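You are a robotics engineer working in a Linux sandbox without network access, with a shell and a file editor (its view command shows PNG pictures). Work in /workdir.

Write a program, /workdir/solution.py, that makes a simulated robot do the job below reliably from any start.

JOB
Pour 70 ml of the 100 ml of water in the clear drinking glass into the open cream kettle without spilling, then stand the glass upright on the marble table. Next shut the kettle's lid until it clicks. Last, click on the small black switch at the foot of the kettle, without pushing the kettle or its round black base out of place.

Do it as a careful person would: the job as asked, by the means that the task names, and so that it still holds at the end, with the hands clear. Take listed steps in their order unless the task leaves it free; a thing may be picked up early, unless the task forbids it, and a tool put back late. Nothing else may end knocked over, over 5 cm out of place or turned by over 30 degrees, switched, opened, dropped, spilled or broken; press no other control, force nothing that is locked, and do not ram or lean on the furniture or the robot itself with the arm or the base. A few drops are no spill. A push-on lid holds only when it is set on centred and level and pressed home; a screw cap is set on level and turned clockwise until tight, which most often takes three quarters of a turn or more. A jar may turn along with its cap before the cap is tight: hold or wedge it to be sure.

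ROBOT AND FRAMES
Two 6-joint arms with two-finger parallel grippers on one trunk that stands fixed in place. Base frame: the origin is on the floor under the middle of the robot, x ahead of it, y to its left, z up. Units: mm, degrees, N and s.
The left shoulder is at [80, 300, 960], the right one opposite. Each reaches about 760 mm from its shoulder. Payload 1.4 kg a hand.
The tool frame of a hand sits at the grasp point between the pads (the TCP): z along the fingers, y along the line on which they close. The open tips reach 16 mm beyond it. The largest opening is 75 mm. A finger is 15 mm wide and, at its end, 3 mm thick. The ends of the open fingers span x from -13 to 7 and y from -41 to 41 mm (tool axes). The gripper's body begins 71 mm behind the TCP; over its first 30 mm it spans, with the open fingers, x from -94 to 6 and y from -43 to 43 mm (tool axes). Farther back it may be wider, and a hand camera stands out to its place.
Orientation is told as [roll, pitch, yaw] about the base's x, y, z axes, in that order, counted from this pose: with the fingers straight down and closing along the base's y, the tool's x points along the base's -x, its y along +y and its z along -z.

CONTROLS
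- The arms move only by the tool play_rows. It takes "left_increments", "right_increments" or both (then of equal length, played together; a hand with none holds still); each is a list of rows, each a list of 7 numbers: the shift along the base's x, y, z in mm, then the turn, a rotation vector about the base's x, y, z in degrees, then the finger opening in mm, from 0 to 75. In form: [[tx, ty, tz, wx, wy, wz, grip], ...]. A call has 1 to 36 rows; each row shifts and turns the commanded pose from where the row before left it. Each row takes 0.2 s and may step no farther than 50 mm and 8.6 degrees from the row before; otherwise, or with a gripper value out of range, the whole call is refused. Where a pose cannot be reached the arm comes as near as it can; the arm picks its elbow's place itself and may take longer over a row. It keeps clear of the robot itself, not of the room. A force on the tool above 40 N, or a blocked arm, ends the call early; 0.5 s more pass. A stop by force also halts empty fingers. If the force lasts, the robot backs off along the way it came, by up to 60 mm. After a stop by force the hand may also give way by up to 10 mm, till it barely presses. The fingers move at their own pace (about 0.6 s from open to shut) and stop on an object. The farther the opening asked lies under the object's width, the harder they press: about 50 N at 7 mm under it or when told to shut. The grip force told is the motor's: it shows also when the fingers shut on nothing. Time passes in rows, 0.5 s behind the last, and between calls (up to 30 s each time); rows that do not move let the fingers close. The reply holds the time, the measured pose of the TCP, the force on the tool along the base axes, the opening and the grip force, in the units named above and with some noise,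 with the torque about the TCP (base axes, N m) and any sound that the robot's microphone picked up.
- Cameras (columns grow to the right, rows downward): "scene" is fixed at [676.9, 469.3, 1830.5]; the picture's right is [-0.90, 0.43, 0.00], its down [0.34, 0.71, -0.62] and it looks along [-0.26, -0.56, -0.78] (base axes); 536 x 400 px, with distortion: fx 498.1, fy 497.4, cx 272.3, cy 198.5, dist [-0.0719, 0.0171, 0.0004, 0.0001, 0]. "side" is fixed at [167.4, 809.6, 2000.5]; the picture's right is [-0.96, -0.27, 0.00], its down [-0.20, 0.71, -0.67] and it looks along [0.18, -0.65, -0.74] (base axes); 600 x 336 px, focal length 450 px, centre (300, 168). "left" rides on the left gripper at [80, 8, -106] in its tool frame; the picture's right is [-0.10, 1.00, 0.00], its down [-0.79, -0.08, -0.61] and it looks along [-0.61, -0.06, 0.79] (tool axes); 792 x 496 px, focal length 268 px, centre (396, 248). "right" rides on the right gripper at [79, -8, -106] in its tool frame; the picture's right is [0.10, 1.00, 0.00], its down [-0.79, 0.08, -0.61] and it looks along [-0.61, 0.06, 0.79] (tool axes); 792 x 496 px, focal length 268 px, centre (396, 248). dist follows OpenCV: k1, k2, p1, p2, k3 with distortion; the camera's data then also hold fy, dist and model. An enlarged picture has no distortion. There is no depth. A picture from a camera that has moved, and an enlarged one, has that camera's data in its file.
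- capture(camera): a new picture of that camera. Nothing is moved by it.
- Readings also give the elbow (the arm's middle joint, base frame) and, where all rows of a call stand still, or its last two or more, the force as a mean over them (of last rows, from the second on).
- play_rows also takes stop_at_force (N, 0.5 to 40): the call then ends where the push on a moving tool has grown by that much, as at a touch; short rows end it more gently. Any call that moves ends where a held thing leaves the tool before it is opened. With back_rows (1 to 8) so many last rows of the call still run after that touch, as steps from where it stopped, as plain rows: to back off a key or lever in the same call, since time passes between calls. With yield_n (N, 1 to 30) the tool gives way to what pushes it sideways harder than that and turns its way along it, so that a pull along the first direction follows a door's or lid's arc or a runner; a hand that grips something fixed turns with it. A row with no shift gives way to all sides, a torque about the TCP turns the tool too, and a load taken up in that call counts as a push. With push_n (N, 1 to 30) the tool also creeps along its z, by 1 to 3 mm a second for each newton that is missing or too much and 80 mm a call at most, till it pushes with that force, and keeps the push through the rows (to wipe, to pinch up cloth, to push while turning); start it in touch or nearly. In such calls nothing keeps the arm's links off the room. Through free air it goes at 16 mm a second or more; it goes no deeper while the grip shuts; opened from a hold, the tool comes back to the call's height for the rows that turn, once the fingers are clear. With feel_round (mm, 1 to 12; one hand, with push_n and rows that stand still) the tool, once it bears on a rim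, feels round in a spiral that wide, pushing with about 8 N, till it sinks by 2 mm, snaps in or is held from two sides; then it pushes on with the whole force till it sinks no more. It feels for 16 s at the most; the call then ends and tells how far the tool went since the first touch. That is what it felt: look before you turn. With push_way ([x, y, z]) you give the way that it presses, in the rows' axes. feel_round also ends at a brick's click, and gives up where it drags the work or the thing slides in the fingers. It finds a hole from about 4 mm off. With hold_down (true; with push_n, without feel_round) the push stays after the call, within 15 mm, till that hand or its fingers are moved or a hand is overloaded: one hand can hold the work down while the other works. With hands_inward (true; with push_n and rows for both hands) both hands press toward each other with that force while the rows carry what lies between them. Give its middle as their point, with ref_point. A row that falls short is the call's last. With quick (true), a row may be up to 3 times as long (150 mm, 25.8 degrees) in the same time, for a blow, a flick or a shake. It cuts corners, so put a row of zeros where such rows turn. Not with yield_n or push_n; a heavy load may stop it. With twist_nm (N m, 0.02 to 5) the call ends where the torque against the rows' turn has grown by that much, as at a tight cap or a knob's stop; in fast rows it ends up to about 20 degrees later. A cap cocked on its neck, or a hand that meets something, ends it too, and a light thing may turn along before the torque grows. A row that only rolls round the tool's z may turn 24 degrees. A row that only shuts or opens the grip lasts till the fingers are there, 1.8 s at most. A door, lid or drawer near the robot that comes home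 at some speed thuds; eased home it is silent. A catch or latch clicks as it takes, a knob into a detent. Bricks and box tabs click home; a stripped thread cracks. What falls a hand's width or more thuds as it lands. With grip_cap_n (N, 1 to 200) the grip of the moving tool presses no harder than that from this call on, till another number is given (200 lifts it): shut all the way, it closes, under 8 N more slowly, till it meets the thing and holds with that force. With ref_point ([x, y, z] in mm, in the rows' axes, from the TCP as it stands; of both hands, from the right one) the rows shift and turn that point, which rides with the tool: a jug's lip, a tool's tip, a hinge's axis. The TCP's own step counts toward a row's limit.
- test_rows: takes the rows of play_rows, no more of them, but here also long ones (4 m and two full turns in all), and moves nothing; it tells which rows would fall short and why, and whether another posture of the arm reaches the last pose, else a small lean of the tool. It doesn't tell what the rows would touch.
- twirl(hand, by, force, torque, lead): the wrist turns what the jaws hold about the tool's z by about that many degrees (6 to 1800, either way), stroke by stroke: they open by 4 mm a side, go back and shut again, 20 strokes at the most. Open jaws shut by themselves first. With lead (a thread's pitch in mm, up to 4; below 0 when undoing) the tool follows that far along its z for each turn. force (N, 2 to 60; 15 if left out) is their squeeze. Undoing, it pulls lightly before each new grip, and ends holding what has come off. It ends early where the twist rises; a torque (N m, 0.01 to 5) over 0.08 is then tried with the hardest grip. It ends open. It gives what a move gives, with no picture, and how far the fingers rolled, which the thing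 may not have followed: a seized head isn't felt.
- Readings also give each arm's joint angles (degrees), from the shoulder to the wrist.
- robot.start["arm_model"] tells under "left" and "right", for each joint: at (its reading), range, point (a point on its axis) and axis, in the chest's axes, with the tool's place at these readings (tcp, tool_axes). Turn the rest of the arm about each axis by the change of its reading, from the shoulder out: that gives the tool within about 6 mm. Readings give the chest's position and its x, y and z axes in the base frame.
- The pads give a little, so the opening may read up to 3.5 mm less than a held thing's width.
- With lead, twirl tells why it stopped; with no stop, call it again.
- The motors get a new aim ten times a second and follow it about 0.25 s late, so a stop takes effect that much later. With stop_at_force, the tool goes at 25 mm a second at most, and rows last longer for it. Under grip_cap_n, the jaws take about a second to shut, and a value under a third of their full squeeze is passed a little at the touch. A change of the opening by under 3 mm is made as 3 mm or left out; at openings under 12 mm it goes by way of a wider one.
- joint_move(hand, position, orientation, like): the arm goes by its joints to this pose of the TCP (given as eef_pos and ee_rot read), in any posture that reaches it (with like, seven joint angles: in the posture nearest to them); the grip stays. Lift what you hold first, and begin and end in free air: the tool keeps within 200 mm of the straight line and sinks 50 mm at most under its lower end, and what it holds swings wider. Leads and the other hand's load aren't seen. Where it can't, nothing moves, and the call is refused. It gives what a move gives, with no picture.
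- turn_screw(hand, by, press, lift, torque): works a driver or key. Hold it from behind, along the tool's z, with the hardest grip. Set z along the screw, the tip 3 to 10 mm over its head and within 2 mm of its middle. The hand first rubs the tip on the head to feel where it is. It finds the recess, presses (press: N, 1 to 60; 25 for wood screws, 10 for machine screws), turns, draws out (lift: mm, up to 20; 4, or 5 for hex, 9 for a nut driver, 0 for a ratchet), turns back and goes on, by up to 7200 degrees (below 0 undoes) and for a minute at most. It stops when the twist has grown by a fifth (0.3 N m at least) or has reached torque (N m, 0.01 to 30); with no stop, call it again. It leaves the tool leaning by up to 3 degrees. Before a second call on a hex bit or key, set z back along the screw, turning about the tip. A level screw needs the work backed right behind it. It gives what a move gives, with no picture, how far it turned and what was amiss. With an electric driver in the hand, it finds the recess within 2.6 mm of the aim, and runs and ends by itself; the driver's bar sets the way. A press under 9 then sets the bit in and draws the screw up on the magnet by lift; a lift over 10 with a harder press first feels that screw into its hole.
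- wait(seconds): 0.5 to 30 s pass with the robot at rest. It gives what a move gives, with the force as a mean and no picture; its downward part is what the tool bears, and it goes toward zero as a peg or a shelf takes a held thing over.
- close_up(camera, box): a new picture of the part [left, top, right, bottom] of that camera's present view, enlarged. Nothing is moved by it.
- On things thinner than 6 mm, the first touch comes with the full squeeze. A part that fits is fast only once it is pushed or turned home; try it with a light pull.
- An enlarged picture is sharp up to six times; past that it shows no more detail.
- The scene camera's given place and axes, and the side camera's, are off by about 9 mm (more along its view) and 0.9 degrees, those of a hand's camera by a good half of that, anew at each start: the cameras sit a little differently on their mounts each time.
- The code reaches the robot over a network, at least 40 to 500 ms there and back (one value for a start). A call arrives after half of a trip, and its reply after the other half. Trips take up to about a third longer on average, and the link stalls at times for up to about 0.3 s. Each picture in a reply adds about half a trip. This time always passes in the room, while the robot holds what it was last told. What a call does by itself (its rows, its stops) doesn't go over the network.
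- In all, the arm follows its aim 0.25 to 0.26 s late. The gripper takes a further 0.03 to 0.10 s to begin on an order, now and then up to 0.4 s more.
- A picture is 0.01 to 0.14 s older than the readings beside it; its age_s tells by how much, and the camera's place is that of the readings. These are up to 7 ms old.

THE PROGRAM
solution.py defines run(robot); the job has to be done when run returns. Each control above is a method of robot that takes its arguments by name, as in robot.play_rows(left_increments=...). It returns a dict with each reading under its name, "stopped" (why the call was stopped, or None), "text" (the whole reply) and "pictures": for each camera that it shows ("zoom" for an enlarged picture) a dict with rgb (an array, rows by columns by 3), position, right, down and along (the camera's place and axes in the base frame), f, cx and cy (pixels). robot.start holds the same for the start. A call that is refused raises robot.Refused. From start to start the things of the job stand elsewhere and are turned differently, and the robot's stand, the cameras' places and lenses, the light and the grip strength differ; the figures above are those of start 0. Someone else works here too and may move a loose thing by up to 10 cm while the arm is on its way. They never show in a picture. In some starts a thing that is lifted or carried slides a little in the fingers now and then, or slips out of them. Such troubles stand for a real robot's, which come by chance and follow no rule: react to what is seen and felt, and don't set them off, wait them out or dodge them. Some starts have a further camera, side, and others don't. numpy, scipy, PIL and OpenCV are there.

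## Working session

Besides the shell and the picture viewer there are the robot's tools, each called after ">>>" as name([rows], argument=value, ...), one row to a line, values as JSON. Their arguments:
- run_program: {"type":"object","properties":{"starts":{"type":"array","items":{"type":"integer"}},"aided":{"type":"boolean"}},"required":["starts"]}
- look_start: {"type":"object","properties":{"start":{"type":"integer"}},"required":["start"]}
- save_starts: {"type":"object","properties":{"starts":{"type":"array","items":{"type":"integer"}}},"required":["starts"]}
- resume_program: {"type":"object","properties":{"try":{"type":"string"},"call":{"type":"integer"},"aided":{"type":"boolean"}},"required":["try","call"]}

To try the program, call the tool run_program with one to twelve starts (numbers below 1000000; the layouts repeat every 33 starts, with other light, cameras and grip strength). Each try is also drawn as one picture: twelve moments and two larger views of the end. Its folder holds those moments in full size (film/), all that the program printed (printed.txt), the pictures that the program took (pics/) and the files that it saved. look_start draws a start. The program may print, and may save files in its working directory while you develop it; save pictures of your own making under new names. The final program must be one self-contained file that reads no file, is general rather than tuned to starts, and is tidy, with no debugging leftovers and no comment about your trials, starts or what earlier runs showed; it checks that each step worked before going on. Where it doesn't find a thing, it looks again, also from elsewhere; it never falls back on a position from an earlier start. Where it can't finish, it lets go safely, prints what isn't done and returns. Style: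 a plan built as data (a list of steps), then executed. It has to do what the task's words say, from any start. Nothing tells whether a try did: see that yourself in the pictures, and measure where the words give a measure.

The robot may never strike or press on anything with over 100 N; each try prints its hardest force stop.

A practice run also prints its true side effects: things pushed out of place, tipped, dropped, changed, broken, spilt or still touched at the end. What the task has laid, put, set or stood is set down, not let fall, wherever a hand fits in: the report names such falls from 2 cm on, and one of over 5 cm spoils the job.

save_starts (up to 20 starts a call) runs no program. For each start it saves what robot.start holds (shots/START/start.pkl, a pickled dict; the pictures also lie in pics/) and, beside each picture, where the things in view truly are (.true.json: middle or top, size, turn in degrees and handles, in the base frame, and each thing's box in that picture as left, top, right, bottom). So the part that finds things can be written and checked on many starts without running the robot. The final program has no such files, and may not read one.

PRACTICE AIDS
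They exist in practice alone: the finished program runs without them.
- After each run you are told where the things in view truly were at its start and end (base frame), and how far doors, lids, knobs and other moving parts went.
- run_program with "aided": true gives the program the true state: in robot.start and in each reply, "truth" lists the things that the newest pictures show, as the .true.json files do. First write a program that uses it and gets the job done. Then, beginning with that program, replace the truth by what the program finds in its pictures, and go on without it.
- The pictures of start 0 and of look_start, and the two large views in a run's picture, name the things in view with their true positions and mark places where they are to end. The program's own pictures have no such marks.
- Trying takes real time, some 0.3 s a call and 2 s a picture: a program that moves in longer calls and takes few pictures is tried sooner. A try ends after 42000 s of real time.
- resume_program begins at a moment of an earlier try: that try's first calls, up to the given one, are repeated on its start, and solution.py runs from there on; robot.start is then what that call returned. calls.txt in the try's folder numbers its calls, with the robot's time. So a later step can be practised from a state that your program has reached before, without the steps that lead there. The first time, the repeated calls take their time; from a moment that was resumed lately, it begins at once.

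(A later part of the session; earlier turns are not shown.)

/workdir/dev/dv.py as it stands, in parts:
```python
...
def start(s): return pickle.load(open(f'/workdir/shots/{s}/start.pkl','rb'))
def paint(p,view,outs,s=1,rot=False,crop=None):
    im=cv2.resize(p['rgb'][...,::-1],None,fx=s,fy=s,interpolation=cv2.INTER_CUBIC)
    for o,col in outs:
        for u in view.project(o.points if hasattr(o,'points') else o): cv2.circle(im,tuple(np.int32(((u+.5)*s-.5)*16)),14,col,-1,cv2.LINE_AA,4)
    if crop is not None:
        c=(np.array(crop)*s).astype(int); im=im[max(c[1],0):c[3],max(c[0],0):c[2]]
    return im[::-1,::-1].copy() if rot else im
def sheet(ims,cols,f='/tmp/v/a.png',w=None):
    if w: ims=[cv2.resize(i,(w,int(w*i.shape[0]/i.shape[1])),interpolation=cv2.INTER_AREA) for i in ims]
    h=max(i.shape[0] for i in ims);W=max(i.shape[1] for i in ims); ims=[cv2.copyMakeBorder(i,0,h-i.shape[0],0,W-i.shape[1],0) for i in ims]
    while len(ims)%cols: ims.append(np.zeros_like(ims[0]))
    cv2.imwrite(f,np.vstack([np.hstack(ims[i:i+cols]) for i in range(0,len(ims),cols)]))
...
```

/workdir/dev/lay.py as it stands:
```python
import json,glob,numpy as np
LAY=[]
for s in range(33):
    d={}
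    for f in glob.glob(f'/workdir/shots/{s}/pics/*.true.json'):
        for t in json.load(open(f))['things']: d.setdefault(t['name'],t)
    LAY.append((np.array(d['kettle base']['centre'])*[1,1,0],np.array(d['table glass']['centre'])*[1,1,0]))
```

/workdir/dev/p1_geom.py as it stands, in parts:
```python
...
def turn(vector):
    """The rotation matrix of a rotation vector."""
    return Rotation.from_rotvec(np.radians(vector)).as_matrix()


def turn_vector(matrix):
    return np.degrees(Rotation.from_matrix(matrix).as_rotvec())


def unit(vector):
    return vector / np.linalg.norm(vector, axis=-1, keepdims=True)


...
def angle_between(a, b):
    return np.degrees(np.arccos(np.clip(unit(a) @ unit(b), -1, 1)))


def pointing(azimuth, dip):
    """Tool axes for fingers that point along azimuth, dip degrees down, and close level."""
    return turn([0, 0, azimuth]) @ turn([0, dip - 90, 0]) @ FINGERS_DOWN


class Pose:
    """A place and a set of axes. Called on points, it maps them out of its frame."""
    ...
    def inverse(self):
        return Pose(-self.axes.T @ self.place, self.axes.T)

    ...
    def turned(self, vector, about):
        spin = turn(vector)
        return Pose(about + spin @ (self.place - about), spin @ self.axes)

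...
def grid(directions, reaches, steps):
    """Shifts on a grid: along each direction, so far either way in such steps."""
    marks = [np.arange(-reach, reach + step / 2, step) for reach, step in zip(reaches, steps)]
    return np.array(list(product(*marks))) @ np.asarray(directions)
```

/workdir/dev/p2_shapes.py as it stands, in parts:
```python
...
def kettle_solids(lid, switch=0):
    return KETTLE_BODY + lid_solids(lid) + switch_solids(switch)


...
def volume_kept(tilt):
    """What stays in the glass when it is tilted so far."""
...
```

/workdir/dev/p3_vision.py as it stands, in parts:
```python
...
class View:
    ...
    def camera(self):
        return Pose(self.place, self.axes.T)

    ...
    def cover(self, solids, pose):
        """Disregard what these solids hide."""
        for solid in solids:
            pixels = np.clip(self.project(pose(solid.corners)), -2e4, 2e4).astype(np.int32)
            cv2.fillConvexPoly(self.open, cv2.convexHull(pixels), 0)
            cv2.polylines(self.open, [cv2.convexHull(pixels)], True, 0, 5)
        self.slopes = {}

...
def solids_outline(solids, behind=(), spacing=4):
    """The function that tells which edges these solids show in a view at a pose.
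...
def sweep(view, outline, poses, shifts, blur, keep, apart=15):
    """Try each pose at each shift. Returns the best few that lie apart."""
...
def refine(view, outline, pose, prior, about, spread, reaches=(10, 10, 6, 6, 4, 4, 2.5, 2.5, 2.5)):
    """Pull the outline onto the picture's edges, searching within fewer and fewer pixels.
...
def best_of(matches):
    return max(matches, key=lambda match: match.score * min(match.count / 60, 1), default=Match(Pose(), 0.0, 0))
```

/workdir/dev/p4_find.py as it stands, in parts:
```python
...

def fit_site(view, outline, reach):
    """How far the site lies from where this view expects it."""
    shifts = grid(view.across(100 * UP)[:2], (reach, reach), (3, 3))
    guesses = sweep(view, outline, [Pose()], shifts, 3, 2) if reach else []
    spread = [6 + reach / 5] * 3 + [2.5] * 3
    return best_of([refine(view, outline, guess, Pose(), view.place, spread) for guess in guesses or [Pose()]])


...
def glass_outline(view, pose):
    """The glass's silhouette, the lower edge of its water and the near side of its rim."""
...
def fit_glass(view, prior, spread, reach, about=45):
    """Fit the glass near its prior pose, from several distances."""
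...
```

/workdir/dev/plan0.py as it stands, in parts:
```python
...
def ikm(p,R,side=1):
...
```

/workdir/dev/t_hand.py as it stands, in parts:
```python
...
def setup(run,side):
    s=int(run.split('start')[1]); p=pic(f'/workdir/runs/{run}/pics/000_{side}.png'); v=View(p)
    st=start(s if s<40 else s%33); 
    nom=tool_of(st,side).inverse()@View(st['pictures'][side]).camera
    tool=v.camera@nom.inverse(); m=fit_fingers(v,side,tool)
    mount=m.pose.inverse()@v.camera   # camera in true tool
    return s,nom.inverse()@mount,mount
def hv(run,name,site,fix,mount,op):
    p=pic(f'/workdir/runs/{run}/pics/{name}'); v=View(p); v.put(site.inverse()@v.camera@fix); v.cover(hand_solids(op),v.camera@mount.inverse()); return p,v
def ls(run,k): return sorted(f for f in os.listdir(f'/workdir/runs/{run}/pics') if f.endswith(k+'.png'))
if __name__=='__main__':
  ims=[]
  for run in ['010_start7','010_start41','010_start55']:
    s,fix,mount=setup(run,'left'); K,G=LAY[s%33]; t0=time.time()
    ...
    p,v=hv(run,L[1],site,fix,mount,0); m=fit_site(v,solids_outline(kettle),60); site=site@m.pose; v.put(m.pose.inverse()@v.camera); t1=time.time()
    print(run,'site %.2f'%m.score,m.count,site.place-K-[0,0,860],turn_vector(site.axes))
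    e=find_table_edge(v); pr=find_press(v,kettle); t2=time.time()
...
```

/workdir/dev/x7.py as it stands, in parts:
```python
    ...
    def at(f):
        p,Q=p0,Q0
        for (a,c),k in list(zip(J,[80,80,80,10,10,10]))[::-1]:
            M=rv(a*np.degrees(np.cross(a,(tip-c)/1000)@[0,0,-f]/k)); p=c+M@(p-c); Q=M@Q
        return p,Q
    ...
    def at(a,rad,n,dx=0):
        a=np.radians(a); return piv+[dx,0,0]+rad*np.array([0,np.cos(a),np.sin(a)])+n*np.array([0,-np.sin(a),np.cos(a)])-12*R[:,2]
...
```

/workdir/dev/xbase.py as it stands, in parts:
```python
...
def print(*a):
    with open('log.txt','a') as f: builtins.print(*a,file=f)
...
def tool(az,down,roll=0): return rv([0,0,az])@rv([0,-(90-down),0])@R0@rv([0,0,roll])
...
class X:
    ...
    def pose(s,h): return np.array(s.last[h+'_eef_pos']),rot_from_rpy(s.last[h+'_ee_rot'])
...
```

View /tmp/v/a.png

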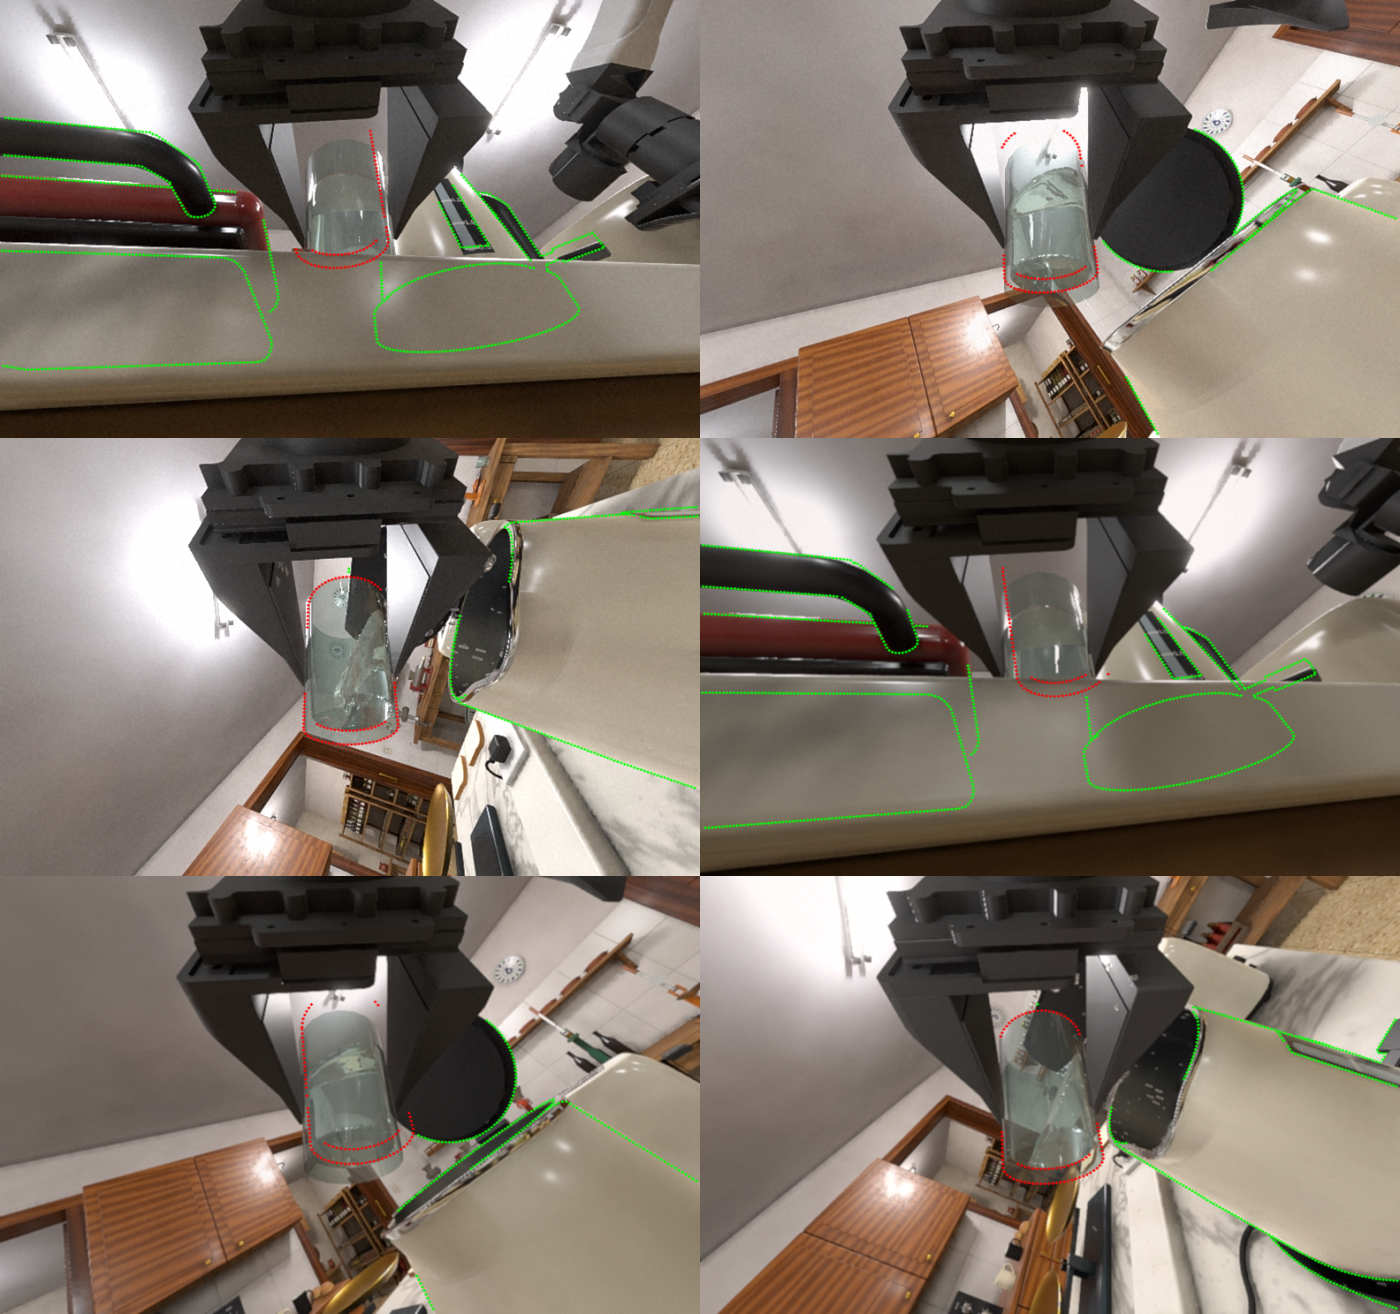

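```bash
cd /workdir/dev; export OPENBLAS_NUM_THREADS=1; cat > t_pour.py <<'E'
from t_hand import *
import re
def find_up(view, up):
    grey = cv2.GaussianBlur(view.light.mean(-1), (0, 0), 1.3)
    down, across = np.gradient(grey)
    jxx,jxy,jyy=(cv2.GaussianBlur(a,(0,0),3.0) for a in (across*across,across*down,down*down))
    strength=np.hypot(jxx-jyy,2*jxy); straight=strength/(jxx+jyy+1e-9); ang=0.5*np.arctan2(2*jxy,jxx-jyy)
    ok=(straight>.93)&(np.hypot(across,down)>.012)&(cv2.erode(view.open,np.ones((15,15)),borderValue=0)>0)
    row,col=np.nonzero(ok)
    rays=np.c_[(np.c_[col,row]-view.centre)/view.focal,np.ones(len(row))]
    along=np.c_[-np.sin(ang[ok]),np.cos(ang[ok]),np.zeros(len(row))]
    planes=unit(np.cross(rays,along))@view.axes
    sine=np.linalg.norm(np.cross(unit(rays)@view.axes,up),axis=1)
    planes=planes[sine>.4]
    for width in (4,3,2,1.5,1,1,.7,.7,.7):
        w=np.exp(-.5*(planes@up/np.radians(width))**2)
        val,vec=np.linalg.eigh((planes.T*w)@planes); up=vec[:,0]*np.sign(vec[:,0]@up)
    return up,w.sum(),val[1]
if __name__=='__main__':
  ims=[]
  for run in ['008_start7','008_start12','008_start14','008_start26']:
    s,fix,mount=setup(run,'left'); K,G=LAY[s%33]
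    T=[l for l in open(f'/workdir/runs/{run}/log.txt') if l.startswith("{'name'")]; T=[eval(l[:l.index('}')+1]) for l in T]
    site=Pose(K+[0,0,860]); L=ls(run,'left'); kettle=kettle_solids(82); scene=kettle+[q.at(Pose([55,355,-1])) for q in PRESS]; held=None
    for name,t in list(zip(L[1:],T))[1:]:
        p,v=hv(run,name,site,fix,mount,53); tool=v.camera@mount.inverse(); t0=time.time(); op=v.open; v.open=np.ones_like(op)
        if held is None: held=tool.inverse()@Pose(tool.place+28*tool.axes[:,0],tool.axes@pointing(0,0).T)
        g=fit_glass(v,tool@held,[6,3,8,4,4,4],12); held=tool.inverse()@g.pose; t1=time.time()
        ge=glass_outline(v,g.pose); v.open=op
        v.cover([GLASS],g.pose); m=fit_site(v,solids_outline(scene),15); site=site@m.pose; gl=m.pose.inverse()@g.pose
        so=solids_outline(scene)(v,m.pose); v.cover(kettle,m.pose)
        up,n,val=find_up(v,UP)
        print(run[4:],name,'glass %.2f'%g.score,g.count,'held',held.place,held.axes[:,2]*57.3,'site %.2f'%m.score,m.count,'err',gl(45*UP)+K+[0,0,860]-t['centre'],'tilt %.1f'%angle_between(gl.axes[:,2],UP),'vp %.1f'%angle_between(g.pose.axes[:,2],up),t['tilt'],'up in site',(m.pose.axes.T@up)[:2]*57.3,int(n),int(val))
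        if s in(7,26): ims.append(paint(p,v,[(so,(0,255,0)),(ge,(0,0,255))],rot=True))
  sheet(ims,2,w=700)
  for run in ['010_start7','010_start41','010_start55']:
    s,fix,mount=setup(run,'left'); K,G=LAY[s%33]; site=Pose(K+[0,0,860]); kettle=kettle_solids(82); scene=kettle+[q.at(Pose([55,355,-1])) for q in PRESS]
    for name,op in zip(ls(run,'left')[1:],(0,75)):
        p,v=hv(run,name,site,fix,mount,op); m=fit_site(v,solids_outline(scene),30); v.cover(kettle,m.pose); up,n,val=find_up(v,UP); print(run,name,(m.pose.axes.T@up)[:2]*57.3,int(n),int(val))
E
python3 t_pour.py
```

```text
start7 021_left.png glass 0.78 142 held [36.1  2.1 12.7] [-57.2  -3.    1.4] site 0.72 215 err [ 2.3 -9.8  2.5] tilt 32.7 vp 30.1 30 up in site [-0.3 -2.7] 1705 680
start7 030_left.png glass 0.82 143 held [35.9  2.5 14.2] [-57.1  -4.    0.2] site 0.72 200 err [ 2.  -7.7  2.3] tilt 71.5 vp 69.1 69 up in site [ 0.9 -3.3] 1655 439
start12 020_left.png glass 0.91 144 held [24.1  1.2 12.4] [-57.1  -2.6  -4.5] site 0.85 234 err [ 2.4  0.1 -1.2] tilt 25.7 vp 27.1 27 up in site [-0.3  1.5] 2156 654
start12 029_left.png glass 0.81 144 held [23.9  1.7 12.7] [-57.1  -3.   -4.3] site 0.94 310 err [1.9 0.  0.7] tilt 66.7 vp 65.7 67 up in site [ 0.4 -1.1] 853 51
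start14 021_left.png glass 0.81 140 held [35.7 -0.2 10.2] [-57.3   0.    1.6] site 0.80 203 err [-1.9 -0.3 -0.4] tilt 29.0 vp 29.6 29 up in site [-1.4  0.9] 1605 676
start14 030_left.png glass 0.73 139 held [36.  -0.1  9.8] [-57.3  -0.1   1.9] site 0.91 290 err [0.5 0.4 0.5] tilt 68.4 vp 67.7 69 up in site [ 1.2 -0.9] 829 44
start26 021_left.png glass 0.87 140 held [25.8  0.9  3.9] [-57.3  -1.   -1.3] site 0.70 140 err [-0.5  3.6 -4.4] tilt 26.4 vp 28.6 28 up in site [-0.1  2.6] 2953 789
start26 030_left.png glass 0.77 139 held [25.6  0.9  3.4] [-57.4  -1.1  -0.6] site 0.74 193 err [ 1.1 -7.2  2.9] tilt 68.9 vp 66.5 67 up in site [ 0.6 -3.1] 2092 412
010_start7 005_left.png [-0.3  0.5] 4752 1793
010_start7 008_left.png [0.2 0.6] 3245 904
010_start41 005_left.png [-0.8  0.4] 3620 1269
010_start41 008_left.png [-1.   0.8] 2009 718
010_start55 005_left.png [-0.6  0.6] 4317 1469
010_start55 008_left.png [-0.4  0.4] 2187 931
```

View /tmp/v/a.png

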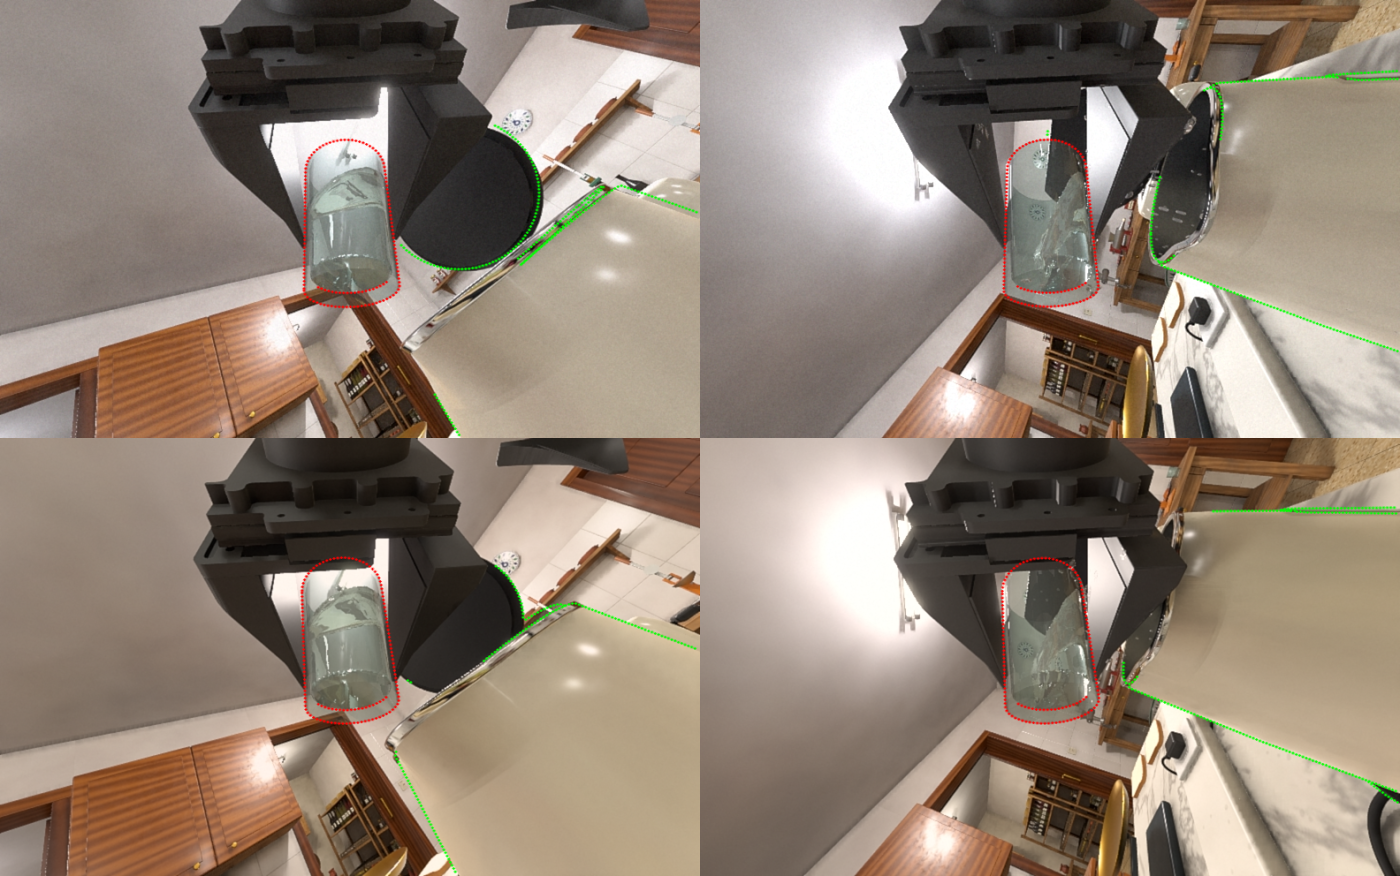

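```bash
cd /workdir/dev; export OPENBLAS_NUM_THREADS=1; python3 - <<'E'
s=open('p4_find.py').read()
s=s.replace('''def fit_site(view, outline, reach):
    """How far the site lies from where this view expects it."""
    shifts = grid(view.across(100 * UP)[:2], (reach, reach), (3, 3))
    guesses = sweep(view, outline, [Pose()], shifts, 3, 2) if reach else []
    spread = [6 + reach / 5] * 3 + [2.5] * 3
    return best_of([refine(view, outline, guess, Pose(), view.place, spread) for guess in guesses or [Pose()]])
''','''def square_to_room(view):
    """The small turn that lays the site's axes along the straight edges of the room."""
    down, across = np.gradient(cv2.GaussianBlur(view.light.mean(-1), (0, 0), 1.3))
    xx, xy, yy = (cv2.GaussianBlur(term, (0, 0), 3) for term in (across ** 2, across * down, down ** 2))
    straight = (np.hypot(xx - yy, 2 * xy) > 0.93 * (xx + yy)) & (np.hypot(across, down) > 0.012)
    row, column = np.nonzero(straight & (cv2.erode(view.open, np.ones((15, 15)), borderValue=0) > 0))
    slant = np.arctan2(2 * xy, xx - yy)[row, column] / 2
    rays = unit(np.c_[(np.c_[column, row] - view.centre) / view.focal, np.ones(len(row))]) @ view.axes
    planes = unit(np.cross(rays, np.c_[-np.sin(slant), np.cos(slant), 0 * slant] @ view.axes))
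    spin = np.zeros(3)
    for width in np.radians([4, 4, 3, 3, 2, 2, 1.5, 1, 1, 0.7, 0.7, 0.7]):
        axes = turn(spin).T
        miss = (axes @ planes.T).ravel()
        weights = np.exp(-0.5 * (miss / width) ** 2) * (abs(axes @ rays.T).ravel() < 0.92)
        slopes = np.vstack([np.cross(axis, planes) for axis in axes])
        spin -= np.linalg.solve(slopes.T * weights @ slopes + 5 * np.eye(3),
                                slopes.T * weights @ np.degrees(miss) + 5 * spin)
    return spin


def fit_site(view, outline, reach):
    """How far the site lies from where this view expects it."""
    prior = Pose().turned(square_to_room(view), view.place)
    across = view.across(100 * UP)
    guesses = sweep(view, outline, [prior], grid(across, (reach, reach, reach), (3, 3, reach)), 3, 3)
    spread = [6 + reach / 3] * 3 + [0.25, 0.25, 1]
    return best_of([refine(view, outline, guess, prior, view.place, spread) for guess in guesses])
''')
open('p4_find.py','w').write(s)
E
cat > t_pour.py <<'E'
from t_hand import *
ims=[]
for run in ['008_start7','008_start12','008_start14','008_start26']:
    s,fix,mount=setup(run,'left'); K,G=LAY[s%33]
    T=[l for l in open(f'/workdir/runs/{run}/log.txt') if l.startswith("{'name'")]; T=[eval(l[:l.index('}')+1]) for l in T]
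    site=Pose(K+[0,0,860]); L=ls(run,'left'); kettle=kettle_solids(82); scene=kettle+[q.at(Pose([55,355,-1])) for q in PRESS]; held=None
    for name,t in list(zip(L[1:],T))[1:]:
        p,v=hv(run,name,site,fix,mount,53); tool=v.camera@mount.inverse(); op=v.open; v.open=np.ones_like(op)
        if held is None: held=tool.inverse()@Pose(tool.place+28*tool.axes[:,0],tool.axes@pointing(0,0).T)
        g=fit_glass(v,tool@held,[6,3,8,4,4,4],12); held=tool.inverse()@g.pose; t0=time.time()
        ge=glass_outline(v,g.pose); v.open=op
        v.cover([GLASS],g.pose); sp=square_to_room(v); m=fit_site(v,solids_outline(scene),21); site=site@m.pose; gl=m.pose.inverse()@g.pose
        so=solids_outline(scene)(v,m.pose)
        print(run[4:],name,'site %.2f'%m.score,m.count,'err',gl(45*UP)+K+[0,0,860]-t['centre'],'tilt %.1f'%angle_between(gl.axes[:,2],UP),'vp %.1f'%angle_between(g.pose.axes[:,2],turn(sp)[:,2]),t['tilt'],sp,turn_vector(m.pose.axes),round(time.time()-t0,1))
for run in ['010_start7','010_start41','010_start55']:
  for side in('left','right'):
    s,fix,mount=setup(run,side); K,G=LAY[s%33]; site=Pose(K+[0,0,860])
    for name,op,lid in zip(ls(run,side)[1:],(0,75) if side=='left' else [0]*9,(82,82,2.9,0,0,0,0,0)):
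        kettle=kettle_solids(lid); scene=kettle+[q.at(Pose([55,355,-1])) for q in PRESS]
        p,v=hv(run,name,site,fix,mount,op); sp=square_to_room(v); m=fit_site(v,solids_outline(scene),30); m2=refine(v,solids_outline(scene),m.pose,m.pose,v.place,[10,10,10,3,3,3]); site=site@m.pose
        print(run,name,'%.2f %.2f'%(m.score,m2.score),m.count,'room',sp,'fit',turn_vector(m.pose.axes),'free',turn_vector(m2.pose.axes),'tool moved',m.pose.inverse()((v.camera@mount.inverse()).place)-(v.camera@mount.inverse()).place)
        if s==7 and side=='right': ims.append(paint(p,v,[(solids_outline(scene)(v,m.pose),(0,255,0))],rot=True))
sheet(ims,3,w=560)
E
python3 t_pour.py
```

```text
start7 021_left.png site 0.87 187 err [ 1.2 -1.1 -1. ] tilt 29.4 vp 29.9 30 [ 2.1  0.6 -0.3] [ 2.8  0.8 -1.3] 0.5
start7 030_left.png site 0.71 197 err [ 0.9 -1.7 -0.9] tilt 69.7 vp 69.7 69 [-0.1 -0.8  0.5] [ 0.  -0.5 -0.1] 0.5
start12 020_left.png site 0.84 232 err [ 0.7 -0.7 -0.7] tilt 26.2 vp 26.8 27 [ 2.  -3.  -0.1] [ 2.6 -3.4 -1.1] 0.6
start12 029_left.png site 0.73 301 err [-8.1  5.3 -2.4] tilt 65.7 vp 67.0 67 [ 0.3  4.5 -0.2] [ 1.3  2.9 -0.5] 0.7
start14 021_left.png site 0.80 210 err [-1.9 -0.6 -0.3] tilt 29.0 vp 29.0 29 [ 0.4  2.8 -0.7] [ 0.3  2.6 -1.6] 0.6
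start14 030_left.png site 0.70 314 err [-7.3 -1.8  3.3] tilt 68.7 vp 69.1 69 [0.  3.5 1.8] [0.3 2.1 3.8] 0.7
start26 021_left.png site 0.68 130 err [  2.5 -21.5  -1.2] tilt 28.2 vp 28.4 28 [ 1.1 -1.1  0.4] [ 1.2 -1.2  0.1] 0.6
start26 030_left.png site 0.70 192 err [-0.2 -2.1  0.5] tilt 67.4 vp 67.1 67 [ 0.1 -0.7  0.3] [-0.1 -0.5 -0.2] 0.5
010_start7 005_left.png 0.88 0.88 761 room [ 2.2  3.9 -1.6] fit [ 2.7  4.  -0.7] free [ 2.7  4.1 -0.6] tool moved [-6.3 -3.1  6. ]
010_start7 008_left.png 0.89 0.89 640 room [-0.2 -0.  -1. ] fit [-0.1 -0.3  0.1] free [-0.1 -0.3  0.1] tool moved [-3.8 -0.8 -3.9]
010_start7 014_right.png 0.88 0.88 536 room [ 0.6 -0.3  0.7] fit [ 0.6 -0.5  1.7] free [ 0.6 -0.7  1.8] tool moved [-5.5  1.9 -5.2]
010_start7 016_right.png 0.79 0.79 274 room [-0.8 -0.1 -1.1] fit [-0.5  0.1 -1.2] free [-0.4  0.2 -1.3] tool moved [1.  4.5 0.4]
010_start7 020_right.png 0.78 0.79 379 room [-0.6 -0.5  2.2] fit [ 0.8 -0.4  2.3] free [ 0.8 -0.2  2.3] tool moved [ 2.2 -1.  -0. ]
010_start7 027_right.png 0.82 0.82 417 room [-1.9  1.1 -0.6] fit [-0.5  1.1 -0.6] free [-0.5  1.2 -0.6] tool moved [0.  1.1 7.4]
010_start7 031_right.png 0.89 0.89 475 room [ 0.5 -0.4 -1.4] fit [ 0.5 -0.4 -0.3] free [ 0.5 -0.4 -0.2] tool moved [-0.9 -3.8 -5.4]
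010_start7 035_right.png 0.86 0.85 468 room [ 0.3 -0.2 -1.2] fit [ 0.4 -0.3 -1. ] free [ 0.5 -0.3 -0.6] tool moved [ 2.6 -5.8  3.2]
010_start7 039_right.png 0.82 0.82 442 room [ 0.1 -0.3 -0.2] fit [ 0.3 -0.2  0.5] free [ 0.3 -0.   0.6] tool moved [0.6 3.2 0.6]
010_start7 047_right.png 0.86 0.85 460 room [-0.5  0.4 -1.1] fit [-0.3  0.3 -0.7] free [-0.3  0.2 -0.6] tool moved [-1.3 -0.4 -1.8]
010_start41 005_left.png 0.88 0.88 744 room [-0.5 -0.6  0.8] fit [ 0.1 -0.2  2. ] free [ 0.1 -0.1  2. ] tool moved [-2.9  3.4 -4.8]
010_start41 008_left.png 0.92 0.91 633 room [-0.3 -0.3 -0.2] fit [0.2 0.1 0.1] free [0.2 0.2 0.2] tool moved [-0.  -1.4  1.1]
010_start41 014_right.png 0.90 0.90 500 room [-1.6  0.1  1.6] fit [-1.5 -0.2  3.3] free [-1.5 -0.5  3.3] tool moved [-7.4  2.7 -1.8]
010_start41 016_right.png 0.83 0.83 195 room [-0.9 -1.3 -1.7] fit [-0.5 -1.3 -1.8] free [-0.5 -1.4 -1.8] tool moved [ 0.8 11.8 -1.4]
010_start41 020_right.png 0.75 0.77 346 room [ 0.6  0.5 -0.8] fit [0.8 1.2 3.7] free [1.  1.8 3.8] tool moved [-8.6  2.9 -6.3]
010_start41 027_right.png 0.83 0.81 334 room [-2.3  0.2 -2.3] fit [-0.9  0.1 -1.2] free [-0.6  0.8 -1.7] tool moved [10.5 -5.8  9.1]
010_start41 031_right.png 0.91 0.92 434 room [ 0.3  0.  -2.5] fit [ 0.7  0.2 -0.4] free [ 1.   0.6 -0.1] tool moved [ 2.2 -7.4 -0.1]
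010_start41 035_right.png 0.81 0.81 516 room [ 0.6  0.2 -1.4] fit [ 0.9 -0.2 -0.4] free [ 0.9 -0.6 -0.4] tool moved [ 1.5 -6.6 -1.5]
010_start41 039_right.png 0.80 0.80 483 room [-0.1 -0.7 -3.4] fit [ 0.5 -0.7 -0.2] free [ 0.6 -0.7  0.5] tool moved [ 0.7 -0.5  0.2]
010_start41 047_right.png 0.81 0.81 497 room [-0.6  0.7 -0.9] fit [-0.5  0.5 -0.6] free [-0.4  0.3 -0.6] tool moved [-1.2 -0.6 -1.2]
010_start55 005_left.png 0.87 0.88 732 room [ 1.2  1.3 -1.4] fit [ 1.8  1.7 -0.3] free [ 1.8  1.8 -0.2] tool moved [-4.8  0.5  0.7]
010_start55 008_left.png 0.88 0.88 827 room [-0.5 -0.1 -1.7] fit [-0.2 -0.2  0.1] free [-0.1 -0.2  0.2] tool moved [-0.4 -1.1 -2.3]
010_start55 014_right.png 0.86 0.86 573 room [ 0.3  0.3 -1.1] fit [ 0.4 -0.   0.1] free [ 0.5 -0.4  0.1] tool moved [-6.8  3.3  0.5]
010_start55 016_right.png 0.80 0.80 276 room [-0.3  0.9 -1.1] fit [ 0.2  1.2 -1. ] free [ 0.3  1.6 -1.2] tool moved [ 0.5 -3.5 -0.3]
010_start55 020_right.png 0.68 0.74 373 room [-0.8 -1.1  1.8] fit [-0.  -1.1  2.4] free [ 0.3 -0.8  2.4] tool moved [ 5.2 -3.7 -1.4]
010_start55 026_right.png 0.77 0.77 428 room [-0.2  0.5 -1.3] fit [-0.2  0.7 -1.4] free [-0.2  0.7 -1.4] tool moved [0.9 3.7 5.4]
010_start55 030_right.png 0.86 0.87 472 room [ 0.1 -0.4 -0.5] fit [ 0.3 -0.5  0.4] free [ 0.3 -0.5  0.5] tool moved [-7.2  4.7 -0.7]
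010_start55 033_right.png 0.86 0.86 476 room [-0.6 -0.1 -1.2] fit [-0.7 -0.  -1.7] free [-0.7  0.  -1.7] tool moved [ 2.1 -4.7  0.6]
010_start55 038_right.png 0.82 0.82 486 room [-0.2 -0.3 -1.7] fit [ 0.2 -0.1  0.4] free [0.3 0.2 1. ] tool moved [ 3.   0.8 -1.4]
010_start55 049_right.png 0.85 0.85 505 room [0.1 0.1 0.4] fit [-0.2  0.1 -0.2] free [-0.2  0.2 -0.3] tool moved [-0.7 -2.6  0.5]
```

View /tmp/v/a.png

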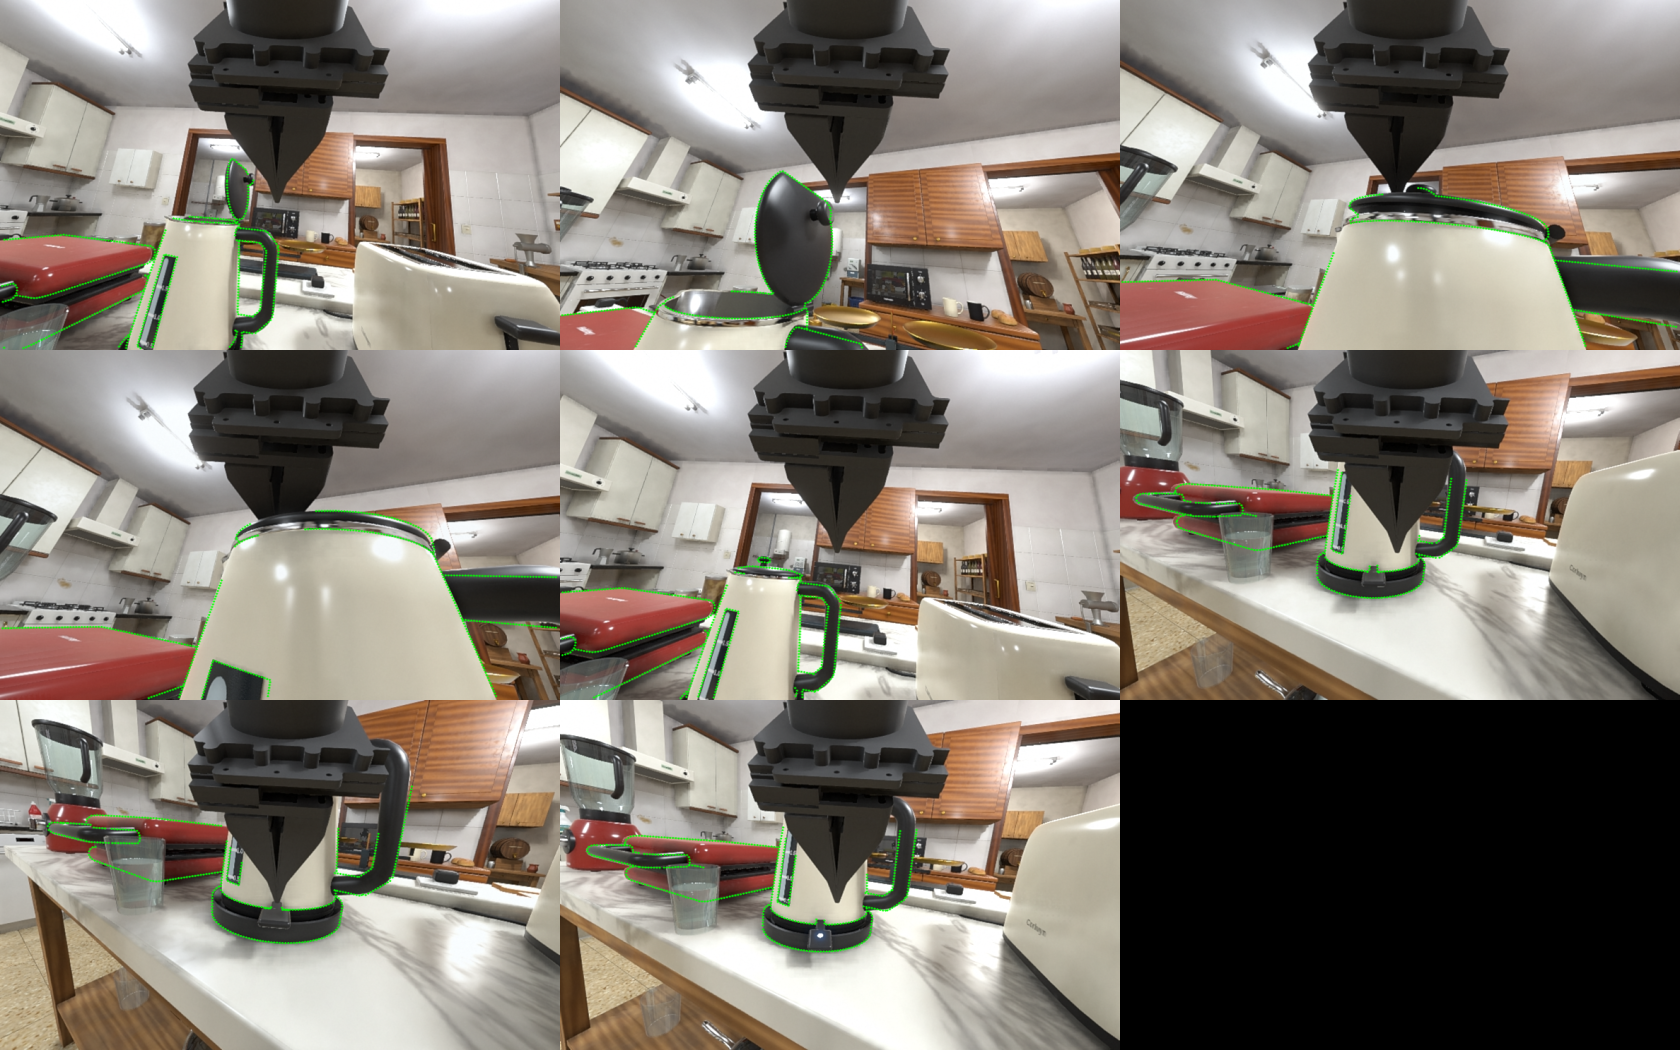

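```bash
cd /workdir/dev
cut -c1-250 ../runs/008_start7/log.txt | head -12; python3 -c "
from dv import *
m=start(0)['arm_model']['left']; print(m['range'])
from plan0 import ikm,tool
for p in([395,67,888],[464,55,888],[405,153,888],[475,153,888]):
  for az in(-40,-20,-10,0,20): print(p,az,np.array(ikm(np.array(p,float),tool(az,0))))
"
```

```text
PAR (62, -90, 1.0)
t 1.8 left cmd [285.3 280.  980. ] err [ 0.1  0.1 -2.5] [-0.1  0.5 -0.2] F [-0.1, 0.5, -2.0] [-1.12, 1.47, -2.9] open 74.9 0.0 None []
t 4.4 left cmd [ 365.5   72.4 1015. ] err [-1.9  1.3 -2.7] [ 0.1  0.7 -0.2] F [0.3, 0.1, 1.0] [-0.19, 1.82, -0.83] open 74.9 0.1 None []
t 6.7 left cmd [395.1  67.2 888. ] err [-0.8 -2.3  8.5] [0.2 2.5 0.1] F [-0.8, 1.0, 4.3] None open 74.9 0.1 None ['left hand out of reach, approached as far as the arm can: row 8 (row 8: joint 4 at its end (1 is at the shoulder); short by 7.0 mm and 
t 8.7 left cmd [464.  55. 888.] err [-2.7  2.  -2.5] [ 0.4  0.5 -0.1] F [-2.2, 0.3, 2.0] [-2.27, 0.94, 3.5] open 74.9 0.0 None []
t 9.8 left cmd [466.7  53.  890.5] err [-3.4  2.4 -3.9] [ 0.5  0.6 -0.1] F [-1.9, 0.1, 1.7] [-1.74, 1.06, 1.92] open 74.9 0.0 None []
   servo left [-0.7  0.4 -1.4] [ 0.1  0.1 -0. ]
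t 11.8 left cmd [466.7  53.  890.5] err [-3.2  2.7 -4. ] [0.6 0.6 0. ] F [-1.8, 1.4, 3.7] [-1.79, 1.27, 2.8] open 51.5 57.9 None []
{'name': 'table glass', 'centre': [464.0, 53.0, 905.0], 'size': [60.0, 57.0, 90.0], 'yaw': -13.0, 'tilt': 0, 'foot_top_z': [860.0, 951.0]} [463.5  55.7 886.5]
t 14.5 left cmd [456.7  53.  960.5] err [ -3.4   5.5 -24.7] [ 3.   3.2 -0.2] F [2.1, -0.2, -4.9] [2.02, -0.79, -6.02] open 51.5 58.2 None []
t 18.1 left cmd [ 436.9   50.2 1148.2] err [ -2.1   2.6 -35.8] [3.7 4.2 0. ] F [-1.3, -1.3, -4.9] [-1.13, -0.52, -6.15] open 51.5 57.2 None []
   servo left [  1.3  -2.9 -11.1] [-0.2  2.2  0.3]
[[-148.0, 173.0], [-88.0, 118.0], [0.0, 0.0], [2.0, 175.0], [-88.0, 88.0], [2.0, 178.0], [-118.0, 118.0]]
[395, 67, 888] -40 [ 365.  -102.6   -8.7   -0. ]
[395, 67, 888] -20 [ 357.  -100.9   24.6    0. ]
[395, 67, 888] -10 [341.7 -97.7  40.1   0. ]
[395, 67, 888] 0 [320.6 -93.7  54.2   0. ]
[395, 67, 888] 20 [267.9 -84.6  78.5   0. ]
[464, 55, 888] -40 [299.6 -90.  -13.5  -0. ]
[464, 55, 888] -20 [297.7 -89.7  17.3   0. ]
[464, 55, 888] -10 [285.6 -87.6  32.    0. ]
[464, 55, 888] 0 [267.4 -84.5  46.    0. ]
[464, 55, 888] 20 [218.3 -76.4  70.7   0. ]
[405, 153, 888] -40 [ 386.1 -107.6  -29.6   -0. ]
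[405, 153, 888] -20 [ 397.9 -110.8    5.5    0. ]
[405, 153, 888] -10 [ 390.9 -108.9   23.2    0. ]
[405, 153, 888] 0 [ 376.1 -105.2   39.6    0. ]
[405, 153, 888] 20 [330.2 -95.5  67.3   0. ]
[475, 153, 888] -40 [318.1 -93.3 -32.1  -0. ]
[475, 153, 888] -20 [334.4 -96.3  -0.8  -0. ]
[475, 153, 888] -10 [330.8 -95.6  15.2   0. ]
[475, 153, 888] 0 [319.6 -93.5  30.7   0. ]
[475, 153, 888] 20 [279.2 -86.5  58.3   0. ]
```

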